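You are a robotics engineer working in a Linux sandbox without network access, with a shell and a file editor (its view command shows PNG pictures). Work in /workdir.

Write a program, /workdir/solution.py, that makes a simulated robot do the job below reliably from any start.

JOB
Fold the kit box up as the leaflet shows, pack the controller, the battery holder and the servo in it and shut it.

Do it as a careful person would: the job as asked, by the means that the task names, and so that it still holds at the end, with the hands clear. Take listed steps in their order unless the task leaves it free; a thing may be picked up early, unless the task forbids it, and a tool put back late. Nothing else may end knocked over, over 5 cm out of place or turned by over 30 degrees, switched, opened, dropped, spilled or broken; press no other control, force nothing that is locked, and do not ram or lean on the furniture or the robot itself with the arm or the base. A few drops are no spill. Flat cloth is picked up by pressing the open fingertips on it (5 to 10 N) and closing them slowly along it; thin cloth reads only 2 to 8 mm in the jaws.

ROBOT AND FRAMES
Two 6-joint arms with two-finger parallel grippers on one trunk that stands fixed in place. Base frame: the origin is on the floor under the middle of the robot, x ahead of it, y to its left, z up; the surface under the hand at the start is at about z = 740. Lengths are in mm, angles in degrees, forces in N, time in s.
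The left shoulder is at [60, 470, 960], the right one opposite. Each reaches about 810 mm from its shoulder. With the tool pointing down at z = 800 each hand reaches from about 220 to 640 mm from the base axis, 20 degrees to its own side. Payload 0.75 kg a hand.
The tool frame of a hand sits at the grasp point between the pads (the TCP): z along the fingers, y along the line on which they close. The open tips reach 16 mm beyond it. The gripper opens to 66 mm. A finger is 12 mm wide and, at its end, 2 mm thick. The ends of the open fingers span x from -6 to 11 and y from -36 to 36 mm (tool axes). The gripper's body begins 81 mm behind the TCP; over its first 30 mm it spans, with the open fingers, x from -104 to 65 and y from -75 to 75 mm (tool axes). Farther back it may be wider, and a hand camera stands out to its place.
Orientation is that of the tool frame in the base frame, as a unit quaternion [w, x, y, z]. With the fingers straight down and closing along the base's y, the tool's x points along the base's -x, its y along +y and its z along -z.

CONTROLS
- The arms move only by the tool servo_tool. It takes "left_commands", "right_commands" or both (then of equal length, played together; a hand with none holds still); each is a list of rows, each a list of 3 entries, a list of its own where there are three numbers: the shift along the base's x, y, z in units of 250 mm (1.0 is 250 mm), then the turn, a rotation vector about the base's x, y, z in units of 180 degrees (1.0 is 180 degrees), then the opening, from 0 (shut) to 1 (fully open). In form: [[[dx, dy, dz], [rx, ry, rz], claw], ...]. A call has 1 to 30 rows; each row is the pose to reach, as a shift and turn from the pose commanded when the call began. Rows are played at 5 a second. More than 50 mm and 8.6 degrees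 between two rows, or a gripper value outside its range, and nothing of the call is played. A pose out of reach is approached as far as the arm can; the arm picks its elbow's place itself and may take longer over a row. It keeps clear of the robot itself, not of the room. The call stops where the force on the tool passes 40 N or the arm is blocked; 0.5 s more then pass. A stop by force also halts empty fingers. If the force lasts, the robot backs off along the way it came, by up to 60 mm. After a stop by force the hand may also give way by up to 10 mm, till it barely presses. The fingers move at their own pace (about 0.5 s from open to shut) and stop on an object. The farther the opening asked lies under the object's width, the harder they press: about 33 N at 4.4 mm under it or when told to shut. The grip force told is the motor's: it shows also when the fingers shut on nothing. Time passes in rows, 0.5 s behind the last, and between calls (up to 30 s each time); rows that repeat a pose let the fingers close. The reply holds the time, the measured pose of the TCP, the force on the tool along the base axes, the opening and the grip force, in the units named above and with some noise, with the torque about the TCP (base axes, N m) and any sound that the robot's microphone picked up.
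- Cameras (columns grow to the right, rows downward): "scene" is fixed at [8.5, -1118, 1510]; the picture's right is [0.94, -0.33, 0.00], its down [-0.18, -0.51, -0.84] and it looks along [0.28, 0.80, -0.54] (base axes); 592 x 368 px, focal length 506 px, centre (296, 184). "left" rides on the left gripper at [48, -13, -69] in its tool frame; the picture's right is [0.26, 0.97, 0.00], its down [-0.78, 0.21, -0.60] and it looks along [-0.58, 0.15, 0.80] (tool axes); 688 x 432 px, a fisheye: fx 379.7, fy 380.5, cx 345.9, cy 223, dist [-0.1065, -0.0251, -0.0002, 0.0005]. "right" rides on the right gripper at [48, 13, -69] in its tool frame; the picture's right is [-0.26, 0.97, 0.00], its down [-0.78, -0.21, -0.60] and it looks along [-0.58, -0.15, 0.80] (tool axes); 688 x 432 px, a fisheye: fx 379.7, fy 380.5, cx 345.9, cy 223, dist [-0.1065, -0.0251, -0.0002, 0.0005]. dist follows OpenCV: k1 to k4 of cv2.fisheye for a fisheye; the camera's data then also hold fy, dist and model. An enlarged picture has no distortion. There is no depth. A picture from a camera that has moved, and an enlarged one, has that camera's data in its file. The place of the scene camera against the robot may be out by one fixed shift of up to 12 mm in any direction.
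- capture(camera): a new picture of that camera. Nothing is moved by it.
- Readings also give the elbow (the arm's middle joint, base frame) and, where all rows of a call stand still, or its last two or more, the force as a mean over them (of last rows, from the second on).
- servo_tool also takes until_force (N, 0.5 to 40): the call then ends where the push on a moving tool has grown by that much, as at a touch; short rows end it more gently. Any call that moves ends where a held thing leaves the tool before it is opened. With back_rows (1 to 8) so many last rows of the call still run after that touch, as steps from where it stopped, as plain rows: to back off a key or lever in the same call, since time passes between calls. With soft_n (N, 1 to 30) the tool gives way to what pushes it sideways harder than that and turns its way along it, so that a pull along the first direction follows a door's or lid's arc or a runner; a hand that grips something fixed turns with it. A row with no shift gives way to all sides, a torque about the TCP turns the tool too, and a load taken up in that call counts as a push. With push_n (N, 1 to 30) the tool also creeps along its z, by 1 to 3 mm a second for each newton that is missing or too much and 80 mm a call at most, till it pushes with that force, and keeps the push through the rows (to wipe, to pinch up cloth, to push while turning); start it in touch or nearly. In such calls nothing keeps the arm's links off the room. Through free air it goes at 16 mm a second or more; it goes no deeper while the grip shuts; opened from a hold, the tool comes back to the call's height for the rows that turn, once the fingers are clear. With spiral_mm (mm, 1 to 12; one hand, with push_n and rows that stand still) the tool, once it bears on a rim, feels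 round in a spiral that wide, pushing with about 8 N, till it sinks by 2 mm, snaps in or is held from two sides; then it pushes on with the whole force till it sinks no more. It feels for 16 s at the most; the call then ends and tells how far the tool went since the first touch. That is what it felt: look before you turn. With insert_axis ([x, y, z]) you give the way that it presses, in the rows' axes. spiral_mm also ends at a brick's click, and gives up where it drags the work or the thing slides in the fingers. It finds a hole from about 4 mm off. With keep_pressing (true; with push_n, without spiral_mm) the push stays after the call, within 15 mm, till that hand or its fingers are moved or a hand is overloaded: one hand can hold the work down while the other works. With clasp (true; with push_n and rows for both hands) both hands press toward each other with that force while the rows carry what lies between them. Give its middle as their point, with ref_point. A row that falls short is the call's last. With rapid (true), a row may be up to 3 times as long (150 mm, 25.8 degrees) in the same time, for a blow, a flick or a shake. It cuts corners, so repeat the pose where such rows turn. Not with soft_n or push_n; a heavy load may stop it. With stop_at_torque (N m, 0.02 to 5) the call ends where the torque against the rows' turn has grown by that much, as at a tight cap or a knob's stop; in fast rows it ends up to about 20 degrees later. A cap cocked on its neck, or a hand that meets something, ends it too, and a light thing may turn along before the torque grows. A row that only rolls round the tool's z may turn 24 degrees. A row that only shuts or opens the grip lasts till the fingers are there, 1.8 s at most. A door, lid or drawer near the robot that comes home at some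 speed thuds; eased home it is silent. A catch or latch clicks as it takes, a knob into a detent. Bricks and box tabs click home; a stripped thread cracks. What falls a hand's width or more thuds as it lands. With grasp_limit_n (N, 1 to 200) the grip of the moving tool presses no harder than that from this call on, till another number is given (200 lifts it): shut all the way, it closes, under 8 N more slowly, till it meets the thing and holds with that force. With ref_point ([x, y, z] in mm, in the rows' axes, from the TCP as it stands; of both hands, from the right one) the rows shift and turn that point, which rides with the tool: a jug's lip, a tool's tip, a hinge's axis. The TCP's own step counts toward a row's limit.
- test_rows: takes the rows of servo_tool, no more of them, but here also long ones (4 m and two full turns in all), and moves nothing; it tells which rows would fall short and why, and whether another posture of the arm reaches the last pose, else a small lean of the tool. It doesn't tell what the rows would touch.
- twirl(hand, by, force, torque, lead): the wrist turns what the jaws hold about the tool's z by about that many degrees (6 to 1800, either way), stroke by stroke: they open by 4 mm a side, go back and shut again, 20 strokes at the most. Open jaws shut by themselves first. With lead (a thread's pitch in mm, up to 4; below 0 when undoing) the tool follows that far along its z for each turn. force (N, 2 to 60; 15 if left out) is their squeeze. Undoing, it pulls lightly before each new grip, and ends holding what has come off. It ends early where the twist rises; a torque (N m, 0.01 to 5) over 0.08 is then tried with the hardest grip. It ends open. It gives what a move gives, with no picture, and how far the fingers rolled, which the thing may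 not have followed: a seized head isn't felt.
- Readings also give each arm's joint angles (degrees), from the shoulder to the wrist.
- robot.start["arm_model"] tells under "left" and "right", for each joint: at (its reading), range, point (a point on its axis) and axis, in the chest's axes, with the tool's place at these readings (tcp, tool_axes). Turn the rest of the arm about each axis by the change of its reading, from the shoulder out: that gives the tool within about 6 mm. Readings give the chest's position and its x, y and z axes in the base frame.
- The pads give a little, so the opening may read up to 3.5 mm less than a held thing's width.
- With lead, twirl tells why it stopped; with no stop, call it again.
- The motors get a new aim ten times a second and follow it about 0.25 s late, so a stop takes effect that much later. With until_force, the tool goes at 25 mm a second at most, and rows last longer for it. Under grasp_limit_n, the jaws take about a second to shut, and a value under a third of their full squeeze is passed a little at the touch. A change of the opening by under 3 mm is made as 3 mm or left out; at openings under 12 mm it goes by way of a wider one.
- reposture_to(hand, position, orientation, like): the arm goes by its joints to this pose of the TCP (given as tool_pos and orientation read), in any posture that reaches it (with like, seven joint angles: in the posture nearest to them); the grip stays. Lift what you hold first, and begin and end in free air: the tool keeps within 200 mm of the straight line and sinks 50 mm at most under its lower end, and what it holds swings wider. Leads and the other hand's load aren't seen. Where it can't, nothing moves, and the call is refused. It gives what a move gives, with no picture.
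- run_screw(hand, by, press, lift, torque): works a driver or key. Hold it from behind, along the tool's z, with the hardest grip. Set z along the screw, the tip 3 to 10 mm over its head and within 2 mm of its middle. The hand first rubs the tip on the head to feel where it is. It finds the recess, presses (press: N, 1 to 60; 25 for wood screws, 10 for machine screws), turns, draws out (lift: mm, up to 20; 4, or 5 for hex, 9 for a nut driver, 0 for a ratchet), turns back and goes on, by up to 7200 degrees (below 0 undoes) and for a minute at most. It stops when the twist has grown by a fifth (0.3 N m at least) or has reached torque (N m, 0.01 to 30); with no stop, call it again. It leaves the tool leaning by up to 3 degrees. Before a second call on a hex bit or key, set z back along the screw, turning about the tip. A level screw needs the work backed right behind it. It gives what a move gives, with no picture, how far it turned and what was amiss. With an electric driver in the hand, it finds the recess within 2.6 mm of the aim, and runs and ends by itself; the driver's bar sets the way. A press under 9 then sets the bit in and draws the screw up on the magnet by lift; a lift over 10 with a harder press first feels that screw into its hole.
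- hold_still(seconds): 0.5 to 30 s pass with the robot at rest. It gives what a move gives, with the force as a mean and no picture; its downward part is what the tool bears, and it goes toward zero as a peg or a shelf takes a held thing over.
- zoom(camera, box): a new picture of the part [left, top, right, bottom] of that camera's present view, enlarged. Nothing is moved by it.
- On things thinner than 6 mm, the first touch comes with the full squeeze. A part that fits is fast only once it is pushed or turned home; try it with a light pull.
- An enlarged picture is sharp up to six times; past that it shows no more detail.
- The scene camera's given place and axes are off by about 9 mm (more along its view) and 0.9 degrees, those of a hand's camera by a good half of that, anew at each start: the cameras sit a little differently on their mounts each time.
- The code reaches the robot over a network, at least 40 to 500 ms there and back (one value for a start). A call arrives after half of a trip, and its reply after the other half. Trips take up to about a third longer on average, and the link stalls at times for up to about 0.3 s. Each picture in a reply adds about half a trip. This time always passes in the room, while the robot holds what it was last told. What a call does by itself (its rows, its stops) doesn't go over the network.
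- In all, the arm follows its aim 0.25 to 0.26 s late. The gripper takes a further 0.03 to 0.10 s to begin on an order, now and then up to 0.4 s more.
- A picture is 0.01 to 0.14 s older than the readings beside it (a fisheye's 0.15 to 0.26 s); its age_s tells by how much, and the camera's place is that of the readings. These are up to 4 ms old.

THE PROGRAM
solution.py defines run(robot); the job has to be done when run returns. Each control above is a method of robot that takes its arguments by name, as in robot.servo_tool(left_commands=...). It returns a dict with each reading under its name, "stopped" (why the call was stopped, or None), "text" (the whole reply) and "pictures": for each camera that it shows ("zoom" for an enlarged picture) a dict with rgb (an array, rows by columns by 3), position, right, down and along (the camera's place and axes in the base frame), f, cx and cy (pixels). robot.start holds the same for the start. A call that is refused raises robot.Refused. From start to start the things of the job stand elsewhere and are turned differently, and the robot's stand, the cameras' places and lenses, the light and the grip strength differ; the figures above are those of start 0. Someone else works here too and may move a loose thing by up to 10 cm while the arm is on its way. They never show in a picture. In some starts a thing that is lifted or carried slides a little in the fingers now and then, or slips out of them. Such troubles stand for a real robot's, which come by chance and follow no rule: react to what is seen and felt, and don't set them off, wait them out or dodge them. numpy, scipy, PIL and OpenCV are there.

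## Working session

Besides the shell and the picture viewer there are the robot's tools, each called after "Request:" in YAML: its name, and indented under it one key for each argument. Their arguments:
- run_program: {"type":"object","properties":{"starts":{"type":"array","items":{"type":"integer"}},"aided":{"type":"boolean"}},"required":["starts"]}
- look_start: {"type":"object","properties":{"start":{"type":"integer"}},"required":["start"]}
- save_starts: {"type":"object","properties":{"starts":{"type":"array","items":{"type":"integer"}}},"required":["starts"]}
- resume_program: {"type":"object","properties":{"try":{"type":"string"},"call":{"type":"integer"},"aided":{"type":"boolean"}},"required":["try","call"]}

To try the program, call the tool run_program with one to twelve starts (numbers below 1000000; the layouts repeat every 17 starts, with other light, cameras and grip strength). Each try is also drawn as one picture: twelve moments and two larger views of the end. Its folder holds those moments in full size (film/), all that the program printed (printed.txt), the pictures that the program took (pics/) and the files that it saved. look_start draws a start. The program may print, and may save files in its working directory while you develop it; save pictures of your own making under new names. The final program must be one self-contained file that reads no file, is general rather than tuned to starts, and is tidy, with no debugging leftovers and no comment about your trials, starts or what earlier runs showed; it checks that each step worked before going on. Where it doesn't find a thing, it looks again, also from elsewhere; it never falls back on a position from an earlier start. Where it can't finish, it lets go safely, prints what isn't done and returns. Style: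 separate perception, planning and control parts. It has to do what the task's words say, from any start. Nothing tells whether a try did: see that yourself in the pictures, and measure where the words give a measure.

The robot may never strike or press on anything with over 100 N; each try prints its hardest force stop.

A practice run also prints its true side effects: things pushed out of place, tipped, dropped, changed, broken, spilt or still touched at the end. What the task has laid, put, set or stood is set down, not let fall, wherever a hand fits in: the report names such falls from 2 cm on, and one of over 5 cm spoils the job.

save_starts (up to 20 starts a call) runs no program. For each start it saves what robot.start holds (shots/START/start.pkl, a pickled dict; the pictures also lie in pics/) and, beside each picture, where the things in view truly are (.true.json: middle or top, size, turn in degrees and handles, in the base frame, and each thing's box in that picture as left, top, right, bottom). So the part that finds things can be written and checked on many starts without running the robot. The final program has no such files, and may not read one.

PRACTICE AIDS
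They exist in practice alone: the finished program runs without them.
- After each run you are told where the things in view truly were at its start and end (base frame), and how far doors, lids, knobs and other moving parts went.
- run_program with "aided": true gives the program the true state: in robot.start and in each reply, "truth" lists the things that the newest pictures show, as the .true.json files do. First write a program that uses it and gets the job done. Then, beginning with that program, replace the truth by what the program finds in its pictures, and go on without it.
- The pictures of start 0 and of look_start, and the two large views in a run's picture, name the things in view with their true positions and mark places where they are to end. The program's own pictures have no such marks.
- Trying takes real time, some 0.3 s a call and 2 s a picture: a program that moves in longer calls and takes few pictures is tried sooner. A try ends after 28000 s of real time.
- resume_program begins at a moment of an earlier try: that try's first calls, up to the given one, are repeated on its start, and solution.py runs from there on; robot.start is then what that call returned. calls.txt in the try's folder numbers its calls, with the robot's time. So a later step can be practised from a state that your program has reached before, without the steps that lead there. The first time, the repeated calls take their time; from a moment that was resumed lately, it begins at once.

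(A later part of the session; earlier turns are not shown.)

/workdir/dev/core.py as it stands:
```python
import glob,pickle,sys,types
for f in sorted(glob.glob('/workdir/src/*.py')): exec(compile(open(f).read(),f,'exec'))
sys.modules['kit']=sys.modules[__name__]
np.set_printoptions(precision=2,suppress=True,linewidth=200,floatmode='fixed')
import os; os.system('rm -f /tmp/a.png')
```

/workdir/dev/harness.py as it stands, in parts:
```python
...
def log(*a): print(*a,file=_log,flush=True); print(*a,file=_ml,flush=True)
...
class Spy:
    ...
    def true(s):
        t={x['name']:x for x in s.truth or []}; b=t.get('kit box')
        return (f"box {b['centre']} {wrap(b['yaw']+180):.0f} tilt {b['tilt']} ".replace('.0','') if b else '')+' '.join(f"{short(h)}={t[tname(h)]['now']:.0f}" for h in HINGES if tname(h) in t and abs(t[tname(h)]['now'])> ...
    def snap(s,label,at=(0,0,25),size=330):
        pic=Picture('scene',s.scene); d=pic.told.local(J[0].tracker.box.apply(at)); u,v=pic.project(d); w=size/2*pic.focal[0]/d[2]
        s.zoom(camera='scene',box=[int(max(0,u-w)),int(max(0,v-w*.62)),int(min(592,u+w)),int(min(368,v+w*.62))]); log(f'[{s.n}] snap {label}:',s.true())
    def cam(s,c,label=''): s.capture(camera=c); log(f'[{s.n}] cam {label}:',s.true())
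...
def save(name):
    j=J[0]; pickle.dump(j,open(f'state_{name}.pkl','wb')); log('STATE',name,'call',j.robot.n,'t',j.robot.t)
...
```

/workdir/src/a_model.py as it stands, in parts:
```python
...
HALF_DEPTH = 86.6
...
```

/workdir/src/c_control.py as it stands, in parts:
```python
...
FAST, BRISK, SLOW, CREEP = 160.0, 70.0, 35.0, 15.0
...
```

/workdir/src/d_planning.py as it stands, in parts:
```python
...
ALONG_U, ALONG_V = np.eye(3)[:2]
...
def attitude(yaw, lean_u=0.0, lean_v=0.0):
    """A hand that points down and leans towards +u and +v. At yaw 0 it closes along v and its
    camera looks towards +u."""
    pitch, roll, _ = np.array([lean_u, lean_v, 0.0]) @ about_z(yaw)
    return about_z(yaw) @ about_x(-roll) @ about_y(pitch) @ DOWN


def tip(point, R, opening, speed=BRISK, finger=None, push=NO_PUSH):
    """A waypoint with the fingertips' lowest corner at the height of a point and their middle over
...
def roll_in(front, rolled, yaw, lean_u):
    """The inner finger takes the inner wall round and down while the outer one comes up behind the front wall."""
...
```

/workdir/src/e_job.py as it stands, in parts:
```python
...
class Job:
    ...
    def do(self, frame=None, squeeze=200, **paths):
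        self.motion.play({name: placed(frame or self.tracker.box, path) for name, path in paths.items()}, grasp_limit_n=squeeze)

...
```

```bash
cd /workdir && cat src/c_control.py src/d_planning.py
```

```text
# ----------------------------------------------------------------------------------------
# Control
# ----------------------------------------------------------------------------------------

Waypoint = namedtuple("Waypoint", "pose opening speed push", defaults=[np.zeros(3)])
ROWS_PER_SECOND = 5
ROWS_PER_CALL = 30
FAST, BRISK, SLOW, CREEP = 160.0, 70.0, 35.0, 15.0


class Stopped(Failed):
    """A move was stopped by the robot."""


class Trailing:
    """Learns how far an arm's joints come to rest from their command.

    A joint stays behind by its friction's play and sags under the arm's weight. The command itself
    is known only up to a fixed shift and turn, since rows are relative. A Kalman filter estimates
    [shift 3, turn 3, play 6, the shoulder's play by load 1, bias 6, sag 4] from the ends of moves
    through free air."""

    def __init__(self, side):
        self.side = side
        self.x = np.r_[1, 0, 8, 0, -0.3, 0, 0.16, 0.5, 0.5, 0.11, 0.21, 0.2, 0.06, np.zeros(6), 0.13, 0.1, 0.26, 0.05]
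        self.P = np.diag(np.r_[2, 2, 4, 0.4, 0.2, 0.2, 0.03, 0.1, 0.07, [0.04] * 3, 0.01, [0.07] * 6,
                               0.015, 0.02, 0.08, 0.1] ** 2)

    def offsets(self, q, sense):
        """Matrix from play, bias and sag to the joints' offsets."""
        load = weight_torques(self.side, q)
        return np.hstack([-np.diag(sense), -np.diag(load * sense)[:, 1:2], np.eye(6), np.diag(load)[:, 1:5]])

    def command(self, q, sense, push):
        """Pose to command so that the joints, turning in the given sense, arrive at q and the
        fingertips push with the given force."""
        aim = q - self.offsets(q, sense) @ self.x[6:]
        if push.any():
            aim += push @ jacobian(self.side, q)[:3] / JOINT_STIFFNESS
        pose = forward(self.side, aim)
        return Pose(pose.p - self.x[:3], pose.R @ turn(-self.x[3:6]))

    def learn(self, wanted, sense, reached):
        back = np.linalg.inv(jacobian(self.side, wanted))
        H = np.hstack([back[:, :3], back[:, 3:] @ forward(self.side, wanted).R, self.offsets(wanted, sense)])
        noise = back @ np.diag([0.65] * 3 + [0.25] * 3) ** 2 @ back.T + np.diag(0.07 + (sense == 0) * 0.7) ** 2
        self.P += np.diag(np.r_[[0.1] * 3, np.zeros(10), [0.02] * 3, [0.04] * 3, np.zeros(4)] ** 2)
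        gain = self.P @ H.T @ np.linalg.inv(H @ self.P @ H.T + noise)
        self.x = self.x + gain @ wrap(reached - wanted)
        self.P = self.P - gain @ H @ self.P

    def doubt_command(self):
        self.P[:6, :6] += np.diag([3.0] * 3 + [0.4] * 3) ** 2


class Arm:
    """One arm: turns paths of the true hand into rows for the motors."""

    def __init__(self, name, start, calibration):
        self.name, self.side, self.calibration = name, SIDES[name], calibration
        self.trailing = Trailing(self.side)
        self.note(start)
        self.commanded = Pose(read_pose(start, name).p, DOWN)
        self.goal, self.opening, self.push = self.pose, min(self.width, FULL_OPENING), np.zeros(3)
        self.wanted, self.sense, self.jaws = self.q, np.zeros(6), self.opening

    def note(self, reply):
        self.q = inverse(self.side, read_pose(reply, self.name))
        self.width = reply[self.name + "_gripper_width"]
        self.force = np.array(reply[self.name + "_force"])

    @property
    def pose(self):
        """Where the hand truly is."""
        return self.calibration.hand(self.q)

    def margin(self, pose):
        return joint_margin(self.calibration.joints(pose))

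    def sample(self, path):
        """Hand poses and openings along the path, one for each row."""
        samples, pose, opening, push = [], self.goal, self.opening, self.push
        for point in path:
            twist = pose.twist_to(point.pose)
            length = max(np.linalg.norm(twist[:3]), np.linalg.norm(twist[3:] @ pose.R * [3.5, 3.5, 1.8]))
            count = max(1, int(np.ceil(length / point.speed * ROWS_PER_SECOND - 0.2)))
            samples += [(pose.nudged(twist * part), opening + (point.opening - opening) * part, push + (point.push - push) * part)
                        for part in np.arange(1, count + 1) / count]
            pose, opening, push = point.pose, point.opening, point.push
        return samples

    def rows(self, samples):
        """Rows for one call, each joint led by its play."""
        rows, origin = [], self.commanded @ Pose(-TCP_TO_TIP)
        for pose, opening, push in samples:
            q = self.calibration.joints(pose) if np.abs(self.goal.twist_to(pose)).max() > 1e-3 else self.wanted
            moving = np.abs(q - self.wanted) > 0.04
            self.sense = np.where(moving, np.sign(q - self.wanted), self.sense)
            self.wanted = np.where(moving, q, self.wanted)
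            self.commanded = self.trailing.command(self.wanted, self.sense, push)
            twist = origin.twist_to(self.commanded @ Pose(-TCP_TO_TIP))
            if abs(opening - self.jaws) > 3 or not 0 < opening < FULL_OPENING:
                self.jaws = float(np.clip(opening, 0, FULL_OPENING))
            rows.append([(twist[:3] / 250).tolist(), (twist[3:] / 180).tolist(), self.jaws / FULL_OPENING])
            self.goal, self.opening, self.push = pose, opening, push
        return rows

    def rebase(self):
        """A stop leaves a command that just holds the hand where it is."""
        self.trailing.doubt_command()
        self.commanded = self.trailing.command(self.q, np.zeros(6), np.zeros(3))

    def give_up_goal(self):
        self.goal, self.push, self.wanted, self.sense = self.pose, np.zeros(3), self.q, np.zeros(6)


class Motion:
    """Plays paths on one arm or on both together."""

    def __init__(self, robot, calibrations):
        self.robot = robot
        self.arms = {name: Arm(name, robot.start, calibrations[name]) for name in SIDES}
        self.heard = ""

    def play(self, paths, free=False, **options):
        """Follow {arm name: [Waypoint]}. With free, the paths end in free air and the arms'
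        trailing is learnt there."""
        samples = {name: self.arms[name].sample(path) for name, path in paths.items()}
        count = max(map(len, samples.values())) + (2 if free else 0)
        for name, poses in samples.items():
            if min(self.arms[name].margin(pose) for pose, _, _ in poses[::-2]) < min(0, joint_margin(self.arms[name].q) - 2):
                raise Failed(f"the {name} arm cannot reach")
            poses += [poses[-1]] * (count - len(poses))
        self.heard, done = "", 0
        while done < count:
            size = -(-(count - done) // -(-(count - done) // ROWS_PER_CALL))
            rows = {name + "_commands": self.arms[name].rows(poses[done:done + size]) for name, poses in samples.items()}
            reply = self.robot.servo_tool(rapid=True, **rows, **options)
            self.note(reply)
            done += self.carry_on(reply["stopped"], samples, count) if reply["stopped"] else size
        for name in paths if free else ():
            arm = self.arms[name]
            arm.trailing.learn(arm.wanted, arm.sense, arm.q)

    def carry_on(self, reason, samples, count):
        """The rows played before a stop. Card that gives between the fingers reads as a lost load,
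        after which both arms take their paths and pushes up again; any other stop is raised."""
        row = re.search(r"row (\d+).*left the tool", reason)
        for name, arm in self.arms.items():
            arm.rebase()
            samples.setdefault(name, [(arm.goal, arm.opening, arm.push)] * count)
            if not row:
                arm.give_up_goal()
        if not row:
            raise Stopped(reason)
        return max(1, int(row[1]))

    def note(self, reply):
        self.heard += reply["text"]
        for arm in self.arms.values():
            arm.note(reply)


# ----------------------------------------------------------------------------------------
# Planning: paths of the hands, in the box frame unless said otherwise
# ----------------------------------------------------------------------------------------

ALONG_U, ALONG_V = np.eye(3)[:2]
NO_PUSH = np.zeros(3)


def attitude(yaw, lean_u=0.0, lean_v=0.0):
    """A hand that points down and leans towards +u and +v. At yaw 0 it closes along v and its
    camera looks towards +u."""
    pitch, roll, _ = np.array([lean_u, lean_v, 0.0]) @ about_z(yaw)
    return about_z(yaw) @ about_x(-roll) @ about_y(pitch) @ DOWN


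def tip(point, R, opening, speed=BRISK, finger=None, push=NO_PUSH):
    """A waypoint with the fingertips' lowest corner at the height of a point and their middle over
    it; with finger, a direction, only the fingertip on that side counts."""
    sides = [-1, 1] if finger is None else [np.sign(R[:, 1] @ finger)]
    middle = R @ [0, np.mean(sides) * opening / 2, 0]
    lowest = min(R[2] @ [x, s * (opening / 2 + y), 0] for s in sides for x in (-4.8, 5.0) for y in (0, 2.35))
    return Waypoint(Pose(np.subtract(point, [middle[0], middle[1], lowest]), R), opening, speed, np.asarray(push, float))


def placed(frame, path):
    """A path given in a frame, in that frame's parent."""
    return [point._replace(pose=frame @ point.pose, push=frame.R @ point.push) for point in path]


def lifted(point, by, speed=BRISK):
    return Waypoint(point.pose.shifted(by * UP), point.opening, speed)


def dwell(point, seconds):
    return [point] * round(seconds * ROWS_PER_SECOND)


def transit(arm, target, height):
    """In the base frame: up to a height over the table, across and down to the target. The hand
    turns as it would by its joints, which keeps them within their ranges."""
    start, end = (pose.shifted(UP * max(0, TABLE_Z + height - pose.p[2])) for pose in (arm.goal, target.pose))
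    first, last = arm.calibration.joints(start), arm.calibration.joints(end)
    count = 1 + int(np.abs(last - first).max() / 35)
    across = [Pose(start.p + part * (end.p - start.p), arm.calibration.hand(first + part * (last - first)).R)
              for part in np.arange(1, count + 1) / count]
    path = [Waypoint(start, arm.opening, FAST)] * int(start.p[2] > arm.goal.p[2])
    return path + [Waypoint(pose, target.opening, FAST) for pose in across + [target.pose] * int(end.p[2] > target.pose.p[2])]


def carry(grip, start, end):
    """In the base frame: the path of a hand that holds the box by a grip from one place to another."""
    count = 1 + int(abs(end[2] - start[2]) / 8)
    return [placed(on_table(start + part * (end - start)), [grip])[0] for part in np.arange(count + 1) / count]


def strain(arm, path, other):
    """How ill a path in the base frame suits an arm: by its reach, its wrist's ranges, and nearness to
    the platform and to the other hand, which stands at a waypoint."""
    others = cKDTree(other.pose.apply(hand_hull(other.opening)))
    excess = []
    for point in path[::-max(1, len(path) // 4)] + path[:1]:
        q, hull = inverse(arm.side, point.pose), point.pose.apply(hand_hull(point.opening))
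        reach = np.linalg.norm(point.pose.apply(-WRIST_TO_TIP) - shoulder(arm.side))
        platform = np.maximum(hull[:, 0] - PLATFORM_EDGE, hull[:, 2] - PLATFORM_TOP).min()
        excess.append([(reach - 490) / 22, (30 - q[4]) / 6, (q[4] - 108) / 4, (abs(q[5]) - 150) / 3,
                       (26 - platform) / 7, (45 - others.query(hull)[0].min()) / 10])
    return (np.maximum(0, np.max(excess, axis=0)) ** 2).sum() + abs(q[5] - arm.q[5]) / 200


def leaning(yaws, leans_u=(0,), leans_v=(0,)):
    """Choices (yaw, lean_u, lean_v) with a cost that grows away from the first of each lean."""
    return [((yaw, u, v), ((u - leans_u[0]) / 20) ** 2 + ((v - leans_v[0]) / 20) ** 2)
            for yaw in yaws for u in leans_u for v in leans_v]


def press(point, R, force=9.0):
    """Shut fingers come down on a point and stay pressing."""
    down = tip(point, R, 0, SLOW, push=-force * UP)
    return [lifted(down, 10, FAST), lifted(down, 1, SLOW), down]


SLIT_V, SLIT_U, EAR_WIDTH = -99.0, 94.7, 44.5


def slit_pinch(s, yaw, roll, lean):
    """One fingertip slides over the back wall into the slit beside the back ear while the other
    closes in on the ear's outer edge."""
    down = tip((s * 89, SLIT_V, 0), attitude(yaw, s * roll, lean), 62, SLOW, -s * ALONG_U, -4.5 * UP)
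    return [lifted(down, 10), lifted(down, 2, SLOW), down] + [
        down._replace(opening=opening, push=down.push - (62 - opening) / 8 * UP)
        for opening in (58.5, 55, 51.5, 51.5, 48, 48, 48, 44.5, 44.5, 44.5, 44.5, 41, 41, 41)]


def pinched_side(s, yaw, lean, angle, push=0.0, opening=41):
    """The hand that pinches the back ear, with the side at an angle."""
    return tip((s * SLIT_U, SLIT_V, angle / 22), attitude(yaw, -s * angle, lean), max(opening, EAR_WIDTH), 1.5 * BRISK,
               -s * ALONG_U, -push * UP)._replace(opening=opening)


def start_side(s, yaw, lean):
    """Tips the pinched side up so that it keeps an angle. The finger leaves the slit upright, or it would jam."""
    loose = pinched_side(s, yaw, lean, 0, opening=58)
    return [pinched_side(s, yaw, lean, angle, push=2) for angle in (0, 24, 48, 20)] + [loose, lifted(loose, 40)]


def swing(crease, outward, radius, angles, R, force=2.0, opening=FULL_OPENING):
    """The outer finger's inner face pushes a panel round its crease through the angles."""
    return [tip(crease + radius * (cos(a) * outward + sin(a) * UP), R, opening, BRISK, outward,
                force * np.interp(a, [120, 155], [1, 3.5]) * (cos(a) * UP - sin(a) * outward)) for a in angles]


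def fold_over(crease, outward, length, top, R):
    """From above a panel that has been started: down past its edge, under it and round to an angle."""
    beside = [tip(crease + (length + 6) * outward + height * UP, R, FULL_OPENING, finger=outward) for height in (35, 3)]
    return beside + swing(crease, outward, length - 8, np.linspace(12, top, 10), R)


def swing_ear(s, end, top, yaw, lean_u, lean_v):
    """The fingers straddle the ear at one end (1 front, -1 back) of an upright side, turn with it to an angle
    and go back. They push low down and sink all the way, which keeps the side upright."""
    def at(angle, height):
        along = np.array([-s * sin(angle), end * cos(angle), 0])
        turned = np.interp(angle, [-50, 95], [-20, 95])
        R = attitude(yaw + s * end * turned, lean_u, lean_v)
        return tip([s * HALF_WIDTH, end * EAR_CREASE, height] + 47 * along, R, 46, 1.5 * BRISK,
                   [s * cos(turned), end * sin(turned), 0])

    there = [at(angle, np.interp(angle, [30, top], [19, 12])) for angle in np.linspace(-50, top, 11)]
    back = [at(angle, np.interp(angle, [95, top], [8, 12])) for angle in np.linspace(top, 95, 4)]
    clear = back[-1]._replace(pose=back[-1].pose.shifted([0, 16 * end, 0]))
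    return [lifted(there[0], 45)] + there, back[1:] + [clear, lifted(clear, 62, FAST)._replace(opening=FULL_OPENING)]


def tip_tray(side_angle, top, R):
    """A hand takes the near side and tips the tray up about the back crease and part of the way back."""
    grip = tip((-HALF_WIDTH - 34 * cos(side_angle), 55, 34), about_y(side_angle - 90) @ R, 30, SLOW)
    crease = PANELS["back"].crease
    arc = [Waypoint(Pose(crease + about_x(angle) @ (grip.pose.p - crease), grip.pose.R), 0, BRISK,
                    about_x(angle + 15) @ UP * angle / 16)
           for angle in (0, *np.linspace(0, top, 6), top, top, *np.linspace(top, 12, 5))]
    loose = arc[-1]._replace(opening=30)
    return [lifted(grip, 35), grip] + dwell(arc[0], 0.6) + arc + dwell(loose, 0.6) + [lifted(loose, 40)]


def roll_point(front, rolled, radius):
    """A point on the inner wall's outside, with the front wall at one angle and the rest rolled over it by another."""
    top = min(0.67 * rolled, 90)
    frames = panel_frames({**dict.fromkeys(HINGES, 0), "front": front, "top": top, "inner": rolled - top})
    return frames["inner"].apply([0, INNER_CREASE + radius, 0])


def raise_front(yaw, lean_u):
    """The outer finger goes under the inner wall's end, stands the front wall up and comes back."""
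    def at(front, rolled, radius):
        return tip(roll_point(front, rolled, radius), attitude(yaw, lean_u, 35), FULL_OPENING, BRISK, ALONG_V)

    beside = at(2, 0, 64)
    under = [lifted(beside, 60), beside, at(3, 0, 38)]
    there = [at(front, 4 + front / 8, np.interp(front, [4, 55], [38, 32])) for front in np.linspace(12, 86, 7)]
    return under, there + there[-2:-5:-1]


def roll_in(front, rolled, yaw, lean_u):
    """The inner finger takes the inner wall round and down while the outer one comes up behind the front wall."""
    def at(front, rolled, clear=0.0):
        point = roll_point(front, rolled, 34) + clear * ALONG_V
        lean = np.interp(front + rolled, [90, 150, 200, 260], [35, 18, 14, 0])
        behind = HALF_DEPTH + np.interp(rolled, [100, 130], [26, 1])
        opening = np.interp(rolled, [20, 90], [45, FULL_OPENING]) if rolled < 100 else (behind - point[1]) / cos(lean)
        push = np.interp(rolled, [15, 40, 100, 170], [0, 6, 5, 0])
        return tip(point, attitude(yaw, lean_u, lean), min(opening, FULL_OPENING), SLOW, -ALONG_V, -push * UP)

    slack = 17 * max(0.0, sin(79 - front - rolled))
    start = at(front, rolled, slack + 14)
    rise = [at(front + part * (86 - front), rolled + part * 14, slack * (1 - part))._replace(speed=BRISK)
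            for part in np.linspace(0, 1, 5)]
    return [lifted(start, 30), start] + rise + [at(87, angle) for angle in np.linspace(rolled + 28, 180, 14)]
```

```bash
cd /workdir && cat src/e_job.py dev/exp.py dev/build.py dev/logs.sh dev/dr.sh; ls dev runs
```

```text
# ----------------------------------------------------------------------------------------
# Job
# ----------------------------------------------------------------------------------------

class Job:
    def __init__(self, robot):
        self.robot = robot
        self.calibrations = {name: Calibration(name, robot.start) for name in SIDES}
        self.motion = Motion(robot, self.calibrations)
        self.arms = self.motion.arms
        self.tracker = Tracker(self.calibrations)

    def picture(self, camera):
        return Picture(camera, self.robot.capture(camera=camera)["pictures"][camera])

    def look(self, *cameras):
        return any([self.tracker.update(self.picture(camera)) for camera in cameras])

    def do(self, frame=None, squeeze=200, **paths):
        self.motion.play({name: placed(frame or self.tracker.box, path) for name, path in paths.items()}, grasp_limit_n=squeeze)

    def go(self, height=70, frame=None, **targets):
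        self.motion.play({name: transit(self.arms[name], placed(frame or self.tracker.box, [target])[0], height)
                          for name, target in targets.items()}, free=True)

    def jostled(self):
        self.tracker.moved(self.tracker.place, 4)

    def survey(self):
        first = {name: Picture(name, data) for name, data in self.robot.start["pictures"].items()}
        for name in SIDES:
            self.calibrations[name].seat_camera(first[name])
        place = locate_box(first["scene"], first["scene"].told, self.tracker.angles, (360, -100), np.arange(-180, 180, 6))
        self.tracker.moved(place, 30)
        y = place[1]
        left = max(y + 170, 20)
        for views in ((((300, left - 20, 150), (-45, 0, 0)), ((300, y - 160, 150), (45, 0, 0))),
                      (((420, left + 30, 120), (-115, 5, 20)), ((440, y - 180, 120), (120, 10, -15))),
                      (((360, left, 110), (-90, 0, 10)), ((360, y - 130, 110), (80, 0, -5)))):
            self.go(0, on_table((0, 0, 0)), **{name: tip(point, attitude(*lean), FULL_OPENING) for name, (point, lean) in zip(SIDES, views)})
            self.look(*SIDES)

    def choose(self, hand, plan, choices, other=None):
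        """The choice whose path, plan(*choice), suits the hand best."""
        idle = self.arms[OTHER[hand]]
        other = other or Waypoint(idle.goal, idle.opening, FAST)
        return min(choices, key=lambda choice: choice[1] + strain(
            self.arms[hand], placed(self.tracker.box, plan(*choice[0])), other))[0]

    def best_path(self, hand, plan, choices):
        """The path plan(attitude) that suits the hand best."""
        return plan(attitude(*self.choose(hand, lambda *lean: plan(attitude(*lean)), choices)))

    def pinch_ear(self, s, yaw, lean):
        aside = tip((0, 150, 70), attitude(75, -8, 25), FULL_OPENING)
        for roll in (1.5, 0.3, 2.7, -0.9):
            pinch = slit_pinch(s, yaw, roll, lean)
            self.go(right=lifted(pinch[0], 30), left=aside)
            self.look("right")
            try:
                self.do(right=pinch)
            except Stopped:
                pass
            if abs(self.arms["right"].width - EAR_WIDTH) < 0.6:
                return
            self.do(right=[lifted(pinch[2], 0), lifted(pinch[2], 0), pinch[0]])
            self.jostled()
        raise Failed("no pinch")

    def start_side(self, s):
        name, station = NAMES[s], np.array([400.0, -55, -4])
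        aside = tip((0, 150, 70), attitude(75, -8, 25), FULL_OPENING)
        here, there, right = self.tracker.box, on_table(station), self.arms["right"]

        def cost(choice):
            (yaw, roll, lean), own = choice
            return (own + strain(right, placed(here, slit_pinch(s, yaw, roll, lean)[2:3]), placed(here, [aside])[0])
                    + strain(right, placed(there, start_side(s, yaw, lean)), placed(there, [aside])[0]))

        yaw, roll, lean = min(leaning((90, -90), (1.3,), (0, -10, -20)), key=cost)[0]
        self.pinch_ear(s, yaw, lean)
        if np.abs(self.tracker.place - station).max() > 10:
            self.motion.play({"right": carry(lifted(pinched_side(s, yaw, lean, 0), 5), self.tracker.place, station)})
            self.tracker.moved(station, 6)
        self.do(right=start_side(s, yaw, lean))
        self.tracker.folded(name + " side", 14, 7)
        self.tracker.folded(name + " back ear", 0, 3)
        self.jostled()
        self.look("right")

    def raise_side(self, s):
        name = NAMES[s]
        hold = press((0, 70, CARD), attitude(75, -8, 25), 11)
        crease, outward = np.array([s * HALF_WIDTH, -50, 2]), s * ALONG_U
        self.go(left=hold[0])
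        path = self.best_path("right", lambda R: fold_over(crease, outward, WALL, 155, R),
                              leaning((90, -90), (15 * s, 10 * s, 5 * s), (0, -10, -20, -30)))
        self.go(0, right=path[0])
        self.do(left=hold)
        self.look("right")
        self.do(right=path)
        self.robot.hold_still(seconds=8)
        log(self.robot.true())
        back = swing(crease, outward, 43, np.linspace(130, 76, 4), path[0].pose.R, 0)
        self.do(right=back + [lifted(back[-1], 25)])
        self.tracker.folded(name + " side", 75, 25)
        for end in ("front", "back"):
            self.tracker.folded(f"{name} {end} ear", -22, 10)
        self.jostled()
        self.look("right")

    def far_start(self):
        self.start_side(1)

    def near_start(self):
        self.start_side(-1)

    def far_side(self):
        self.raise_side(1)

    def near_side(self):
        self.raise_side(-1)

    def fold_ear(self, hand, s, end):
        ear = f"{NAMES[s]} {'front' if end > 0 else 'back'} ear"
        plan = partial(swing_ear, s, end, 141 if end > 0 else 147)
        there, back = plan(*self.choose(hand, lambda *lean: plan(*lean)[0], leaning((-90, 90), (-10 * s,), (20 * end, 30 * end))))
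        self.go(**{hand: there[0]})
        self.do(**{hand: there})
        self.robot.hold_still(seconds=6)
        log(self.robot.true())
        self.do(**{hand: back})
        self.tracker.folded(ear, 75, 25)
        self.tracker.folded(f"{NAMES[s]} side", 89, 3)
        self.jostled()
        self.look(hand)

    def back_ears(self):
        hold = press((0, 115, CARD), attitude(75, -8, 20))
        self.go(20, left=hold[0])
        self.do(left=hold)
        for s in (-1, 1):
            self.fold_ear("right", s, -1)

    def front_ears(self):
        hold = press((0, -115, CARD), attitude(-75, 0, -10))
        self.go(right=hold[0], left=tip((-60, 140, 70), attitude(75), 0))
        self.do(right=hold)
        for s in (-1, 1):
            self.fold_ear("left", s, 1)

    STEPS = ["survey", "far_start", "near_start", "near_side", "far_side", "back_ears", "front_ears"]
def exp(j,r):
    p=j.best_path('left',partial(tip_tray,j.tracker.angles['near side'],42),leaning((90,-90),(0,),(25,15)))
    j.go(left=p[0]); j.do(left=p[:-9],squeeze=5); log(r.true()); j.do(left=p[-9:],squeeze=5); log(r.true())
    under,up=raise_front(0,0)
    j.go(110,left=under[0]); j.do(left=under)
    hold = press((0, -30, CARD), attitude(-80, 0, -30),12)
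    j.go(40,right=lifted(hold[0],10)); j.do(right=hold); j.jostled(); j.tracker.folded('back',10,6)
    j.do(left=up); j.tracker.folded('front',35,20)
    for h in ('top','inner'): j.tracker.folded(h,0,2)
    j.go(0,left=roll_in(41,0,0,0)[0]._replace(opening=66)); j.look('left'); save('raised')
    A=j.tracker.angles
    p=roll_in(A['front'],0,0,-10)
    j.do(left=p[:7]); r.cam('left')
    j.do(left=p[7:10]); r.cam('left')
    j.do(left=p[10:13]); r.cam('left')
    j.do(left=p[13:17]); r.cam('left')
    j.do(left=p[17:]); r.cam('left'); r.snap('in',(0,80,35),260)
import sys,glob,base64
src=''.join(open(f).read() for f in sorted(glob.glob('/workdir/src/*.py')))
if len(sys.argv)>1:
    src+=open('/workdir/dev/harness.py').read()
    src+='STATE=%r\n'%(base64.b64encode(open(sys.argv[2],'rb').read()) if len(sys.argv)>2 else None)
    src+=open(sys.argv[1]).read()
open('/workdir/solution.py','w').write(src); compile(src,'s','exec')
# logs of the newest run (all its starts); $1 = grep -v pattern
cd /workdir; n=$(ls runs | tail -1 | cut -c1-3)
for d in runs/${n}_*; do echo "== $d"; grep -vE "${1:-^\[[2-8]\] look}" $d/${2:-log.txt} | cut -c1-190; done
# dry run of exp.py after the set-up code $1
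cd /workdir/dev; python3 dry.py "
$1
save=log
$(cat exp.py)
exp(j,r)
"
dev:
build.py
cal1.py
cal2.py
cal3.py
cal4.py
cal5.py
clear.py
core.py
dr.sh
dry.py
e1.py
exp.py
fing1.py
fing2.py
geo.py
harness.py
id1.py
id2.py
id3.py
id4.py
last.sh
lib0.py
logs.sh
mont.py
ortho0.py
ortho4.png
plat.py
plat2.py
t.py
top1.py
v1.py
v2.py
vis0.py

runs:
002_start7
003_start7
004_start4
005_start10
005_start14
006_start14
007_start7
008_start14
009_start14
010_start14
010_start31
011_start14
012_start14
013_start14
014_start14
015_start14
015_start48
016_start7
017_start7
018_start7
019_start7
020_start7
021_start7
022_start7
023_start14
024_start14
025_start14
026_start14
027_start14
028_start14
029_start14
030_start14
031_start14
032_start14
032_start2
033_start14
033_start19
033_start2
033_start31
034_start14
035_start14
036_start14
037_start14
038_start14
```

```bash
cd /workdir && cat dev/harness.py dev/dry.py dev/mont.py; ls runs/038_start14; cat runs/038_start14/log.txt | cut -c1-220 | tail -30; cat runs/038_start14/calls.txt | tail -30 | cut -c1-200
```

```text
import pickle, base64, traceback, sys, types, time
np.set_printoptions(precision=1, suppress=True, linewidth=200)
def tname(n): return 'kit box '+{'front':'front wall','top':'wall top','inner':'inner wall','back':'back wall','flap':'lid flap'}.get(n,n.replace('far','left').replace('near','right').replace('wing','lid wing'))
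def short(n): return ''.join(w[0] for w in n.split()) if ' ' in n else n
_log=open('log.txt','w'); _ml=open('moves.txt','w')
def log(*a): print(*a,file=_log,flush=True); print(*a,file=_ml,flush=True)
STD=('stopped','text','t','truth','pictures','chest position','chest axes','taken')
PICS=[]; LOOKS=[]; J=[None]
class Spy:
    def __init__(s,robot): s.n=0; s.t=0; s.attach(robot); s.scene={**robot.start['pictures']['scene'],'rgb':np.zeros((4,4,3))}
    def attach(s,robot): s.r=robot; s.start=robot.start; s.Refused=robot.Refused; s.truth=robot.start.get('truth')
    def __getstate__(s): return dict(n=s.n,t=s.t,scene=s.scene)
    def __setstate__(s,d): s.__dict__.update(d)
    def __getattr__(s,name):
        if name.startswith('__'): raise AttributeError(name)
        def f(**kw):
            r=getattr(s.r,name)(**kw); s.n+=1; s.truth=r.get('truth'); s.t=r.get('t',s.t)
            if 'left_force' in r: s.lastr=r
            odd=[f'{k}: {v}' for k,v in r.items() if k not in STD and not k.startswith(('left_','right_')) and 'joints allow' not in k and 'times' not in k and not k.startswith('stop') and 'mean' not in k]
            if r['stopped'] or odd: log('  !!',s.n,(r['stopped'] or '')[:110],str(odd)[:200])
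            for c,p in r['pictures'].items(): PICS.append((s.n,kw.get('camera'),p,s.truth)); cv2.imwrite(f'c{s.n:03d}_{c}.jpg',p['rgb'][...,::-1])
            return r
        return f
    def true(s):
        t={x['name']:x for x in s.truth or []}; b=t.get('kit box')
        return (f"box {b['centre']} {wrap(b['yaw']+180):.0f} tilt {b['tilt']} ".replace('.0','') if b else '')+' '.join(f"{short(h)}={t[tname(h)]['now']:.0f}" for h in HINGES if tname(h) in t and abs(t[tname(h)]['now'])>1.5)
    def snap(s,label,at=(0,0,25),size=330):
        pic=Picture('scene',s.scene); d=pic.told.local(J[0].tracker.box.apply(at)); u,v=pic.project(d); w=size/2*pic.focal[0]/d[2]
        s.zoom(camera='scene',box=[int(max(0,u-w)),int(max(0,v-w*.62)),int(min(592,u+w)),int(min(368,v+w*.62))]); log(f'[{s.n}] snap {label}:',s.true())
    def cam(s,c,label=''): s.capture(camera=c); log(f'[{s.n}] cam {label}:',s.true())
_m=types.ModuleType('kit'); sys.modules['kit']=_m
def register():
    for k,v in list(globals().items()):
        if isinstance(v,type) and v.__module__==Pose.__init__.__module__ or isinstance(v,type) and issubclass(v,tuple) and hasattr(v,'_fields'):
            v.__module__='kit'; setattr(_m,k,v)
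_update=Tracker.update
def _upd(s,picture,*a,**k):
    before=(s.x.copy(),s.P.copy()); t0=time.process_time(); ok=_update(s,picture,*a,**k); r=J[0].robot; t={x['name']:x for x in r.truth or []}; b=t.get('kit box')
    LOOKS.append(dict(n=r.n,x=before[0],P=before[1],after=s.x.copy(),ok=ok,sense=J[0].arms[picture.camera].sense,push=J[0].arms[picture.camera].push))
    log(f'[{r.n}] look {picture.camera[0]} {"ok" if ok else "FAIL"} {s.sighting.count} {s.sighting.support:.2f}',s.place,('T%d,%d,%d'%(*b['centre'][:2],wrap(b['yaw']+180)) if b else ''),' '.join(f"{short(h)}={a:.0f}"+('?' if s.doubt(h)>3 else '')+(f"/{t[tname(h)]['now']:.0f}" if tname(h) in t else '') for i,(h,a) in enumerate(s.angles.items()) if before[1][3+i,3+i]>4 or (tname(h) in t and abs(t[tname(h)]['now']-a)>3)))
    return ok
Tracker.update=_upd
_rows=Arm.rows; SAMP={}
def _r(s,samples): SAMP.setdefault(s.name,[]).extend(samples); return _rows(s,samples)
Arm.rows=_r
_play=Motion.play; MOVES=[]
def _p(s,paths,free=False,**o):
    SAMP.clear()
    try: return _play(s,paths,free,**o)
    finally:
        B=J[0].tracker.box; r=s.robot
        MOVES.append(dict(n=r.n,x=J[0].tracker.x.copy(),s={n:[(p.p,p.R,g) for p,g,_ in SAMP.get(n,[(a.goal,a.opening,0)])] for n,a in s.arms.items()}))
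        for n in paths:
            a=s.arms[n]; print(f'  {r.n} t{r.t:.0f} {n[0]}{"~" if free else " "}',B.local(a.pose.p).round().astype(int),'e',(a.pose.p-a.goal.p)@B.R,'F',(a.force@B.R).round().astype(int),f'w{a.width:.1f}',f"{getattr(r,'__dict__').get('lastr',{}).get(n+'_finger_force',0):.0f}N",file=_ml,flush=True)
Motion.play=_p
def save(name):
    j=J[0]; pickle.dump(j,open(f'state_{name}.pkl','wb')); log('STATE',name,'call',j.robot.n,'t',j.robot.t)
def run(robot):
    register()
    if STATE: j=pickle.loads(base64.b64decode(STATE)); j.robot.attach(robot)
    else: j=Job(Spy(robot))
    J[0]=j
    try: exp(j,j.robot)
    except Exception: log(*[f"{f.name}:{f.lineno}" for f in traceback.extract_tb(sys.exc_info()[2])[2:]],repr(sys.exc_info()[1])[:200])
    pickle.dump(dict(pics=PICS,looks=LOOKS,moves=MOVES,cal=j.calibrations),open('rec.pkl','wb'))
def steps(j,*names):
    for n in names: getattr(j,n)(); save(n)
# offline dry run: python3 dry.py "code using j"
from core import *
import core,inspect
S=pickle.load(open('/workdir/shots/14/start.pkl','rb'))
class R:
    start=S
    def __getattr__(s,n): return lambda *a,**k: S
T=[0]
def box_points(j):
    fr=panel_frames(j.tracker.angles); names=list(PANELS)
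    return j.tracker.box.apply(np.vstack([fr[n].apply(RIMS.points[RIMS.panel==k]) for k,n in enumerate(names)])),np.concatenate([[n]*(RIMS.panel==k).sum() for k,n in enumerate(names)])
def play(s,paths,free=False,**o):
    sm={n:a.sample(paths[n]) if n in paths else [(a.goal,a.opening,a.push)] for n,a in s.arms.items()}; N=max(map(len,sm.values())); o=''; pts={}; T[0]+=N/5+.8+.4*free
    bp,bn=box_points(j); tree=cKDTree(bp)
    for n,v in sm.items():
        a=s.arms[n]; pts[n]=[p.apply(hand_hull(g)) for p,g,_ in v]
        if n not in paths: continue
        reach=max(np.linalg.norm(p.apply(-WRIST_TO_TIP)-shoulder(SIDES[n])) for p,g,_ in v); Q=np.array([inverse(a.side,p) for p,g,_ in v]); P=np.vstack(pts[n])
        plat=np.maximum(P[:,0]-172,np.abs(P[:,2]-800)-32).min(); body=np.vstack([p[56:] for p in pts[n]]); d,i=tree.query(body)
        o+=f' | {n[0]} {reach:.0f}'
        if Q[:,4].min()<25: o+=f' q5={Q[:,4].min():.0f}'
        if Q[:,4].max()>115: o+=f' q5={Q[:,4].max():.0f}'
        if abs(Q[:,5]).max()>150: o+=f' q6={abs(Q[:,5]).max():.0f}'
        if plat<20: o+=f' PLAT {plat:.0f}'
        if body[:,2].min()<770: o+=f' TABLE {body[:,2].min()-740:.0f}'
        if d.min()<20: o+=f' BOX {bn[i[d.argmin()]]} {d.min():.0f}'
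        a.goal,a.opening,a.push=v[-1]; a.q=Q[-1]; a.width=44.5 if 40<a.opening<42 else a.opening
    hh=min(cKDTree(pts['left'][min(k,len(pts['left'])-1)]).query(pts['right'][min(k,len(pts['right'])-1)])[0].min() for k in range(N))
    if hh<45: o+=f' HANDS {hh:.0f}'
    f=[f for f in inspect.stack()[1:] if f.function not in('go','do')][0]
    print(f'{T[0]:.0f}s {f.function}:{f.lineno}{o}')
core.Motion.play=play; core.Job.look=lambda *a,**k:True
_c=Job.choose
def ch(*a,**k): c=_c(*a,**k); print("      chose",np.array(c).round().astype(int)); return c
core.Job.choose=ch
j=Job(R()); r=j.robot
def at(place,**ang):
    j.tracker.moved(place,1)
    for h in HINGES:
        k=''.join(w[0] for w in h.split()) if ' ' in h else h
        if k in ang: j.tracker.folded(h,ang[k],1)
TRAY=dict(fs=90,ns=90,ffe=90,nfe=90,fbe=80,nbe=80,front=90,top=90,inner=90)
def log(*a): pass
core.log=log
exec(sys.argv[1])
import os; os.system("rm -f /tmp/a.png")
import sys,cv2,numpy as np
cols=int(sys.argv[1]); sc=float(sys.argv[2]); ims=[cv2.imread(f) for f in sys.argv[3:]]
h=max(i.shape[0] for i in ims); w=max(i.shape[1] for i in ims); o=[]
for i,f in zip(ims,sys.argv[3:]):
    c=np.zeros((h,w,3),np.uint8); c[:i.shape[0],:i.shape[1]]=i
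    c=cv2.resize(c,None,fx=sc,fy=sc,interpolation=cv2.INTER_AREA if sc<1 else cv2.INTER_CUBIC)
    cv2.putText(c,f.split('/')[-1][:-4],(3,14),0,0.5,(0,255,255),1); o.append(c)
while len(o)%cols: o.append(o[0]*0)
cv2.imwrite('/tmp/a.png',np.vstack([np.hstack(o[i:i+cols]) for i in range(0,len(o),cols)]))
c070_left.jpg
c072_left.jpg
c074_left.jpg
c076_left.jpg
c078_left.jpg
c081_left.jpg
c082_zoom.jpg
calls.txt
film
film.png
log.txt
moves.txt
pics
printed.txt
rec.pkl
solution.py
state_raised.pkl
box [402, -81, 794] -5 tilt 37 back=36 fs=79 fbe=91 ns=90 nfe=85 nbe=90
box [403, -64, 753] -5 tilt 8 back=8 fs=79 fbe=91 ns=91 nfe=84 nbe=90
[70] look l ok 96 0.67 [401.4 -59.3  -4.1] T404,-63,-5 front=37/38 back=7/8 ffe=75?/86 fbe=75?/91
STATE raised call 70 t 187.9
[72] cam : box [404, -63, 741] -5 tilt 0 front=90 top=4 inner=3 back=8 fs=79 ffe=90 fbe=91 ns=89 nfe=90 nbe=90
[74] cam : box [404, -63, 741] -5 tilt 0 front=91 top=34 inner=13 back=8 fs=79 ffe=95 fbe=91 ns=88 nfe=93 nbe=90
[76] cam : box [404, -63, 741] -5 tilt 0 front=91 top=61 inner=25 back=8 fs=84 ffe=98 fbe=91 ns=88 nfe=103 nbe=90
[78] cam : box [404, -63, 741] -5 tilt 0 front=88 top=98 inner=26 back=8 fs=90 ffe=90 fbe=91 ns=90 nfe=90 nbe=90
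  !! 79 stopped in row 3 (left hand): the held thing left the tool; the commanded pose is now the measured one []
[81] cam : box [405, -63, 741] -5 tilt 0 front=90 top=98 inner=60 back=8 fs=90 ffe=90 fbe=91 ns=90 nfe=90 nbe=90
[82] snap in: box [405, -63, 741] -5 tilt 0 front=90 top=98 inner=60 back=8 fs=90 ffe=90 fbe=91 ns=90 nfe=90 nbe=90
53 140.4 s hold_still
54 142.3 s servo_tool
55 142.5 s capture
56 145.9 s servo_tool
57 150.6 s servo_tool
58 157.3 s hold_still
59 159.2 s servo_tool
60 159.3 s capture
61 161.7 s servo_tool
62 168.7 s servo_tool
63 172.6 s servo_tool
64 175.7 s servo_tool
65 178.0 s servo_tool
66 180.1 s servo_tool
67 181.5 s servo_tool
68 186.2 s servo_tool
69 187.9 s servo_tool
70 188.1 s capture
71 193.4 s servo_tool
72 193.6 s capture
73 195.5 s servo_tool
74 195.7 s capture
75 197.2 s servo_tool
76 197.4 s capture
77 199.2 s servo_tool
78 199.3 s capture
79 201.0 s servo_tool
80 202.5 s servo_tool
81 202.6 s capture
82 202.8 s zoom
```

```bash
cd /workdir && cat runs/038_start14/moves.txt | tail -22 | cut -c1-200; cd dev; python3 mont.py 2 1 ../runs/038_start14/c076_left.jpg ../runs/038_start14/c078_left.jpg ../runs/038_start14/c081_left.jpg ../runs/038_start14/c082_zoom.jpg
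```

```text
  63 t173 l  [-92  45 101] e [-0.5  0.  -3.7] F [-2  3 -8] w29.9 0N
box [403, -64, 753] -5 tilt 8 back=8 fs=79 fbe=91 ns=91 nfe=84 nbe=90
  64 t176 l~ [  1 181  84] e [ 1.4 -0.5 -0.3] F [ 2 -3  6] w65.5 0N
  65 t178 l  [  0 156  26] e [0.1 1.1 0.7] F [-12   7   5] w65.5 0N
  66 t180 r~ [ -1 -30  25] e [-0.6 -0.  -0.6] F [-10 -10   6] w0.0 25N
  67 t182 r  [  0 -29   6] e [-0.3  0.9  0.4] F [-12 -13  22] w0.0 25N
  68 t186 l  [  2 115  91] e [ 2.  -0.3 -2.1] F [ 15 -11  -6] w65.6 0N
  69 t188 l~ [  1 199  78] e [ 1.1 -0.8  0. ] F [13 -8 -6] w65.5 0N
[70] look l ok 96 0.67 [401.4 -59.3  -4.1] T404,-63,-5 front=37/38 back=7/8 ffe=75?/86 fbe=75?/91
STATE raised call 70 t 187.9
  71 t193 l  [  2 106  81] e [ 1.6  2.1 -0.6] F [-11  13   1] w44.8 0N
[72] cam : box [404, -63, 741] -5 tilt 0 front=90 top=4 inner=3 back=8 fs=79 ffe=90 fbe=91 ns=89 nfe=90 nbe=90
  73 t196 l  [ 1 90 68] e [ 0.9  3.7 -4.7] F [-10  14   6] w52.8 0N
[74] cam : box [404, -63, 741] -5 tilt 0 front=91 top=34 inner=13 back=8 fs=79 ffe=95 fbe=91 ns=88 nfe=93 nbe=90
  75 t197 l  [ 1 86 50] e [ 0.6  4.7 -3. ] F [-8 14  7] w64.9 1N
[76] cam : box [404, -63, 741] -5 tilt 0 front=91 top=61 inner=25 back=8 fs=84 ffe=98 fbe=91 ns=88 nfe=103 nbe=90
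  77 t199 l  [ 2 74 35] e [1.8 2.2 4.5] F [-14  20  11] w33.0 3N
[78] cam : box [404, -63, 741] -5 tilt 0 front=88 top=98 inner=26 back=8 fs=90 ffe=90 fbe=91 ns=90 nfe=90 nbe=90
  !! 79 stopped in row 3 (left hand): the held thing left the tool; the commanded pose is now the measured one []
  80 t202 l  [ 3 80 31] e [ 3.2 -3.2 11.7] F [-13  17  12] w16.4 29N
[81] cam : box [405, -63, 741] -5 tilt 0 front=90 top=98 inner=60 back=8 fs=90 ffe=90 fbe=91 ns=90 nfe=90 nbe=90
[82] snap in: box [405, -63, 741] -5 tilt 0 front=90 top=98 inner=60 back=8 fs=90 ffe=90 fbe=91 ns=90 nfe=90 nbe=90
```

View /tmp/a.png

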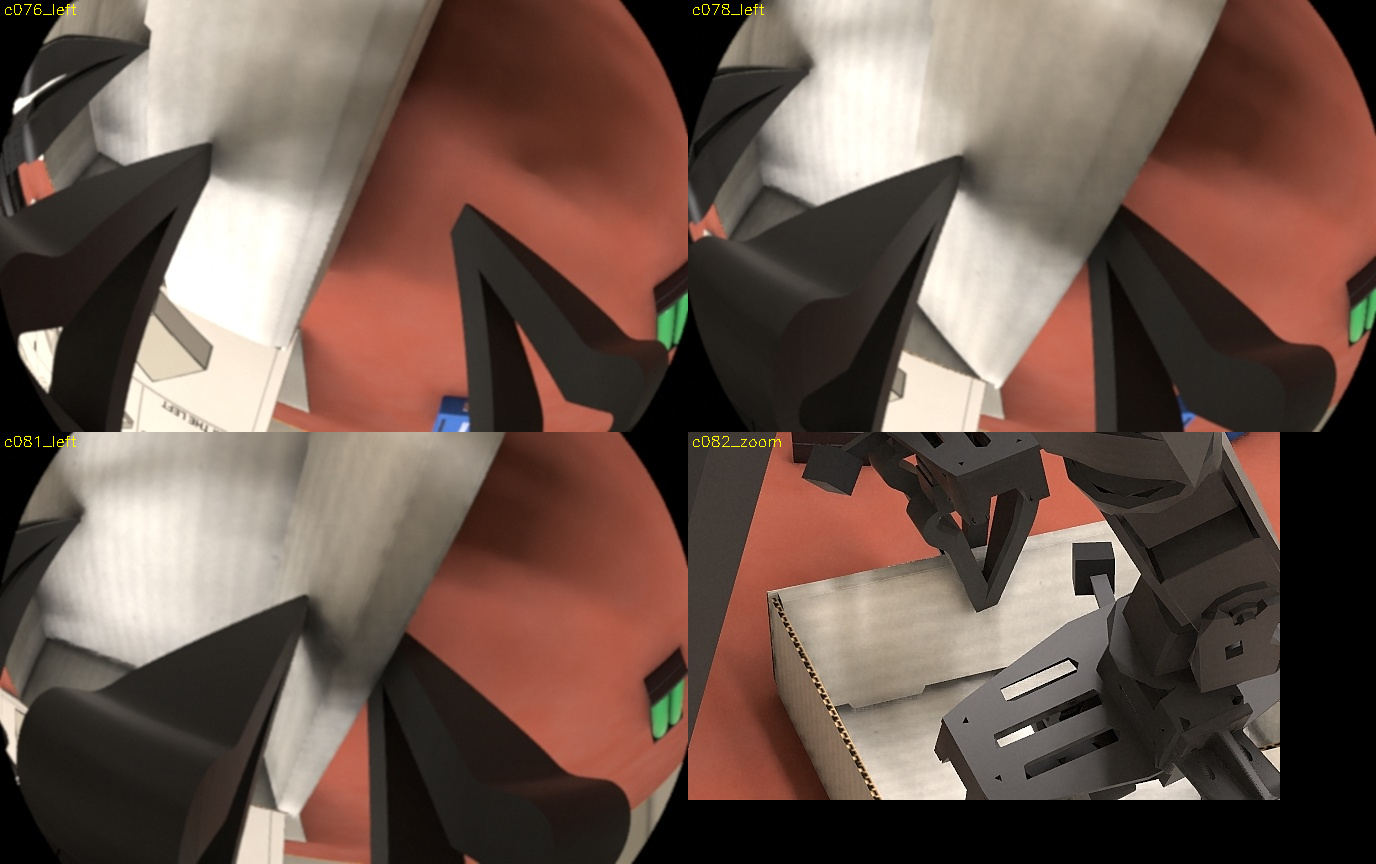

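```bash
cd /workdir && cat > dev/exp.py <<'E'
def exp(j,r):
    A=j.tracker.angles
    p=roll_in(A['front'],0,0,-10)
    j.do(left=p[:-3]); log(r.true())
    R=attitude(0,-10,0)
    def at(inner,z,outer=HALF_DEPTH+1.5): return tip((0,inner,z),R,outer-inner,SLOW,-ALONG_V)
    j.do(left=[at(62,20),at(62,15),at(62,15)]); r.cam('left'); save('rolled')
    for v in (66,70,74,78,82):
        j.do(left=[at(v,13)]*2); log(v,r.true(),j.arms['left'].width, r.lastr['left_finger_force'])
    r.snap('in',(0,80,35),260)
    j.do(left=[at(55,13,100)]*3); r.cam('left'); r.snap('in',(0,80,35),260); save('clicked')
E
python3 dev/build.py dev/exp.py runs/038_start14/state_raised.pkl
```

```text
(no output)
```

Request:
resume_program:
  try: "038_start14"
  call: 70
  aided: true

```text
start 14: the program ran to its end; ended at 208 s after 13 calls; force stops 0; side effects: kit box is still touched; kit box inner is still touched; picture: runs/039_start14/film.png
truly, at the start (base frame, mm): kit box middle [388.0, -5.0, 741.0], turned 162.0 degrees; controller middle [630.0, 164.0, 750.0], turned 20.0 degrees; kit box inside top [388.0, -7.0, 743.0], turned 162.0 degrees; battery holder middle [434.0, 233.0, 750.0], turned -120.0 degrees; servo middle [321.0, 323.0, 750.0], turned 115.0 degrees; kit box back wall middle [354.0, -112.0, 741.0], turned to -0.0 degrees (shut 90.0, open 0.0); kit box right side middle [277.0, 31.0, 741.0], turned to 0.0 degrees (shut 90.0, open 0.0); kit box right back ear middle [243.0, -76.0, 741.0], turned to 0.0 degrees (shut 90.0, open 0.0); kit box front wall middle [422.0, 102.0, 741.0], turned to -0.0 degrees (shut 90.0, open 0.0); kit box left side middle [500.0, -41.0, 741.0], turned to 0.0 degrees (shut 90.0, open 0.0); kit box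 left back ear middle [466.0, -147.0, 741.0], turned to 0.0 degrees (shut 90.0, open 0.0); kit box right front ear middle [311.0, 138.0, 741.0], turned to -0.0 degrees (shut 90.0, open 0.0); kit box wall top middle [431.0, 130.0, 741.0], turned to -0.0 degrees (shut 90.0, open 0.0); kit box lid middle [321.0, -214.0, 741.0], turned to 0.0 degrees (shut 90.0, open 0.0); kit box inner wall middle [440.0, 157.0, 741.0], turned to -0.0 degrees (shut 90.0, open 0.0); kit box left front ear middle [534.0, 67.0, 741.0], turned to -0.0 degrees (shut 90.0, open 0.0)
truly, at the end (base frame, mm): kit box middle [405.0, -63.0, 741.0], turned 175.0 degrees; controller middle [630.0, 164.0, 750.0], turned 20.0 degrees; kit box inside top [404.0, -65.0, 743.0], turned 175.0 degrees; battery holder middle [434.0, 233.0, 750.0], turned -120.0 degrees; kit box inner wall middle [410.0, 4.0, 773.0], turned to 60.0 degrees (shut 90.0, open 0.0); kit box front wall middle [412.0, 25.0, 767.0], turned to 87.5 degrees (shut 90.0, open 0.0); kit box wall top middle [412.0, 22.0, 793.0], turned to 84.8 degrees (shut 90.0, open 0.0); kit box back wall middle [395.0, -174.0, 745.0], turned to 8.4 degrees (shut 90.0, open 0.0); kit box left back ear middle [460.0, -151.0, 767.0], turned to 90.8 degrees (shut 90.0, open 0.0); kit box right back ear middle [335.0, -140.0, 767.0], turned to 89.9 degrees (shut 90.0, open 0.0); kit box left side middle [496.0, -71.0, 767.0], turned to 90.2 degrees (shut 90.0, open 0.0); kit box right side middle [314.0, -55.0, 767.0], turned to 90.2 degrees (shut 90.0, open 0.0); kit box lid middle [386.0, -280.0, 759.0], turned to -1.6 degrees (shut 90.0, open 0.0); kit box left lid wing middle [492.0, -293.0, 759.0], turned to 0.1 degrees (shut 90.0, open 0.0);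 kit box right lid wing middle [279.0, -274.0, 759.0], turned to 0.3 degrees (shut 90.0, open 0.0); kit box lid flap middle [377.0, -382.0, 771.0], turned to -0.0 degrees (shut 90.0, open 0.0)
truly, parts that move: kit box back wall turns from 90 (shut) to 0 (open) degrees: -0 at the start, -0 to 36.4 on the way, 8.4 at the end; kit box right side turns from 90 (shut) to 0 (open) degrees: 0 at the start, 0 to 91.4 on the way, 90.2 at the end; kit box right back ear turns from 90 (shut) to 0 (open) degrees: 0 at the start, 0 to 90.7 on the way, 89.9 at the end; kit box front wall turns from 90 (shut) to 0 (open) degrees: -0 at the start, -0 to 90.5 on the way, 87.5 at the end; kit box left side turns from 90 (shut) to 0 (open) degrees: 0 at the start, 0 to 90.4 on the way, 90.2 at the end; kit box left back ear turns from 90 (shut) to 0 (open) degrees: 0 at the start, 0 to 91.5 on the way, 90.8 at the end; kit box right front ear turns from 90 (shut) to 0 (open) degrees: -0 at the start, -0 to 91.2 on the way, 89.5 at the end; kit box wall top turns from 90 (shut) to 0 (open) degrees: -0 at the start, -0 to 98.1 on the way, 84.8 at the end
```

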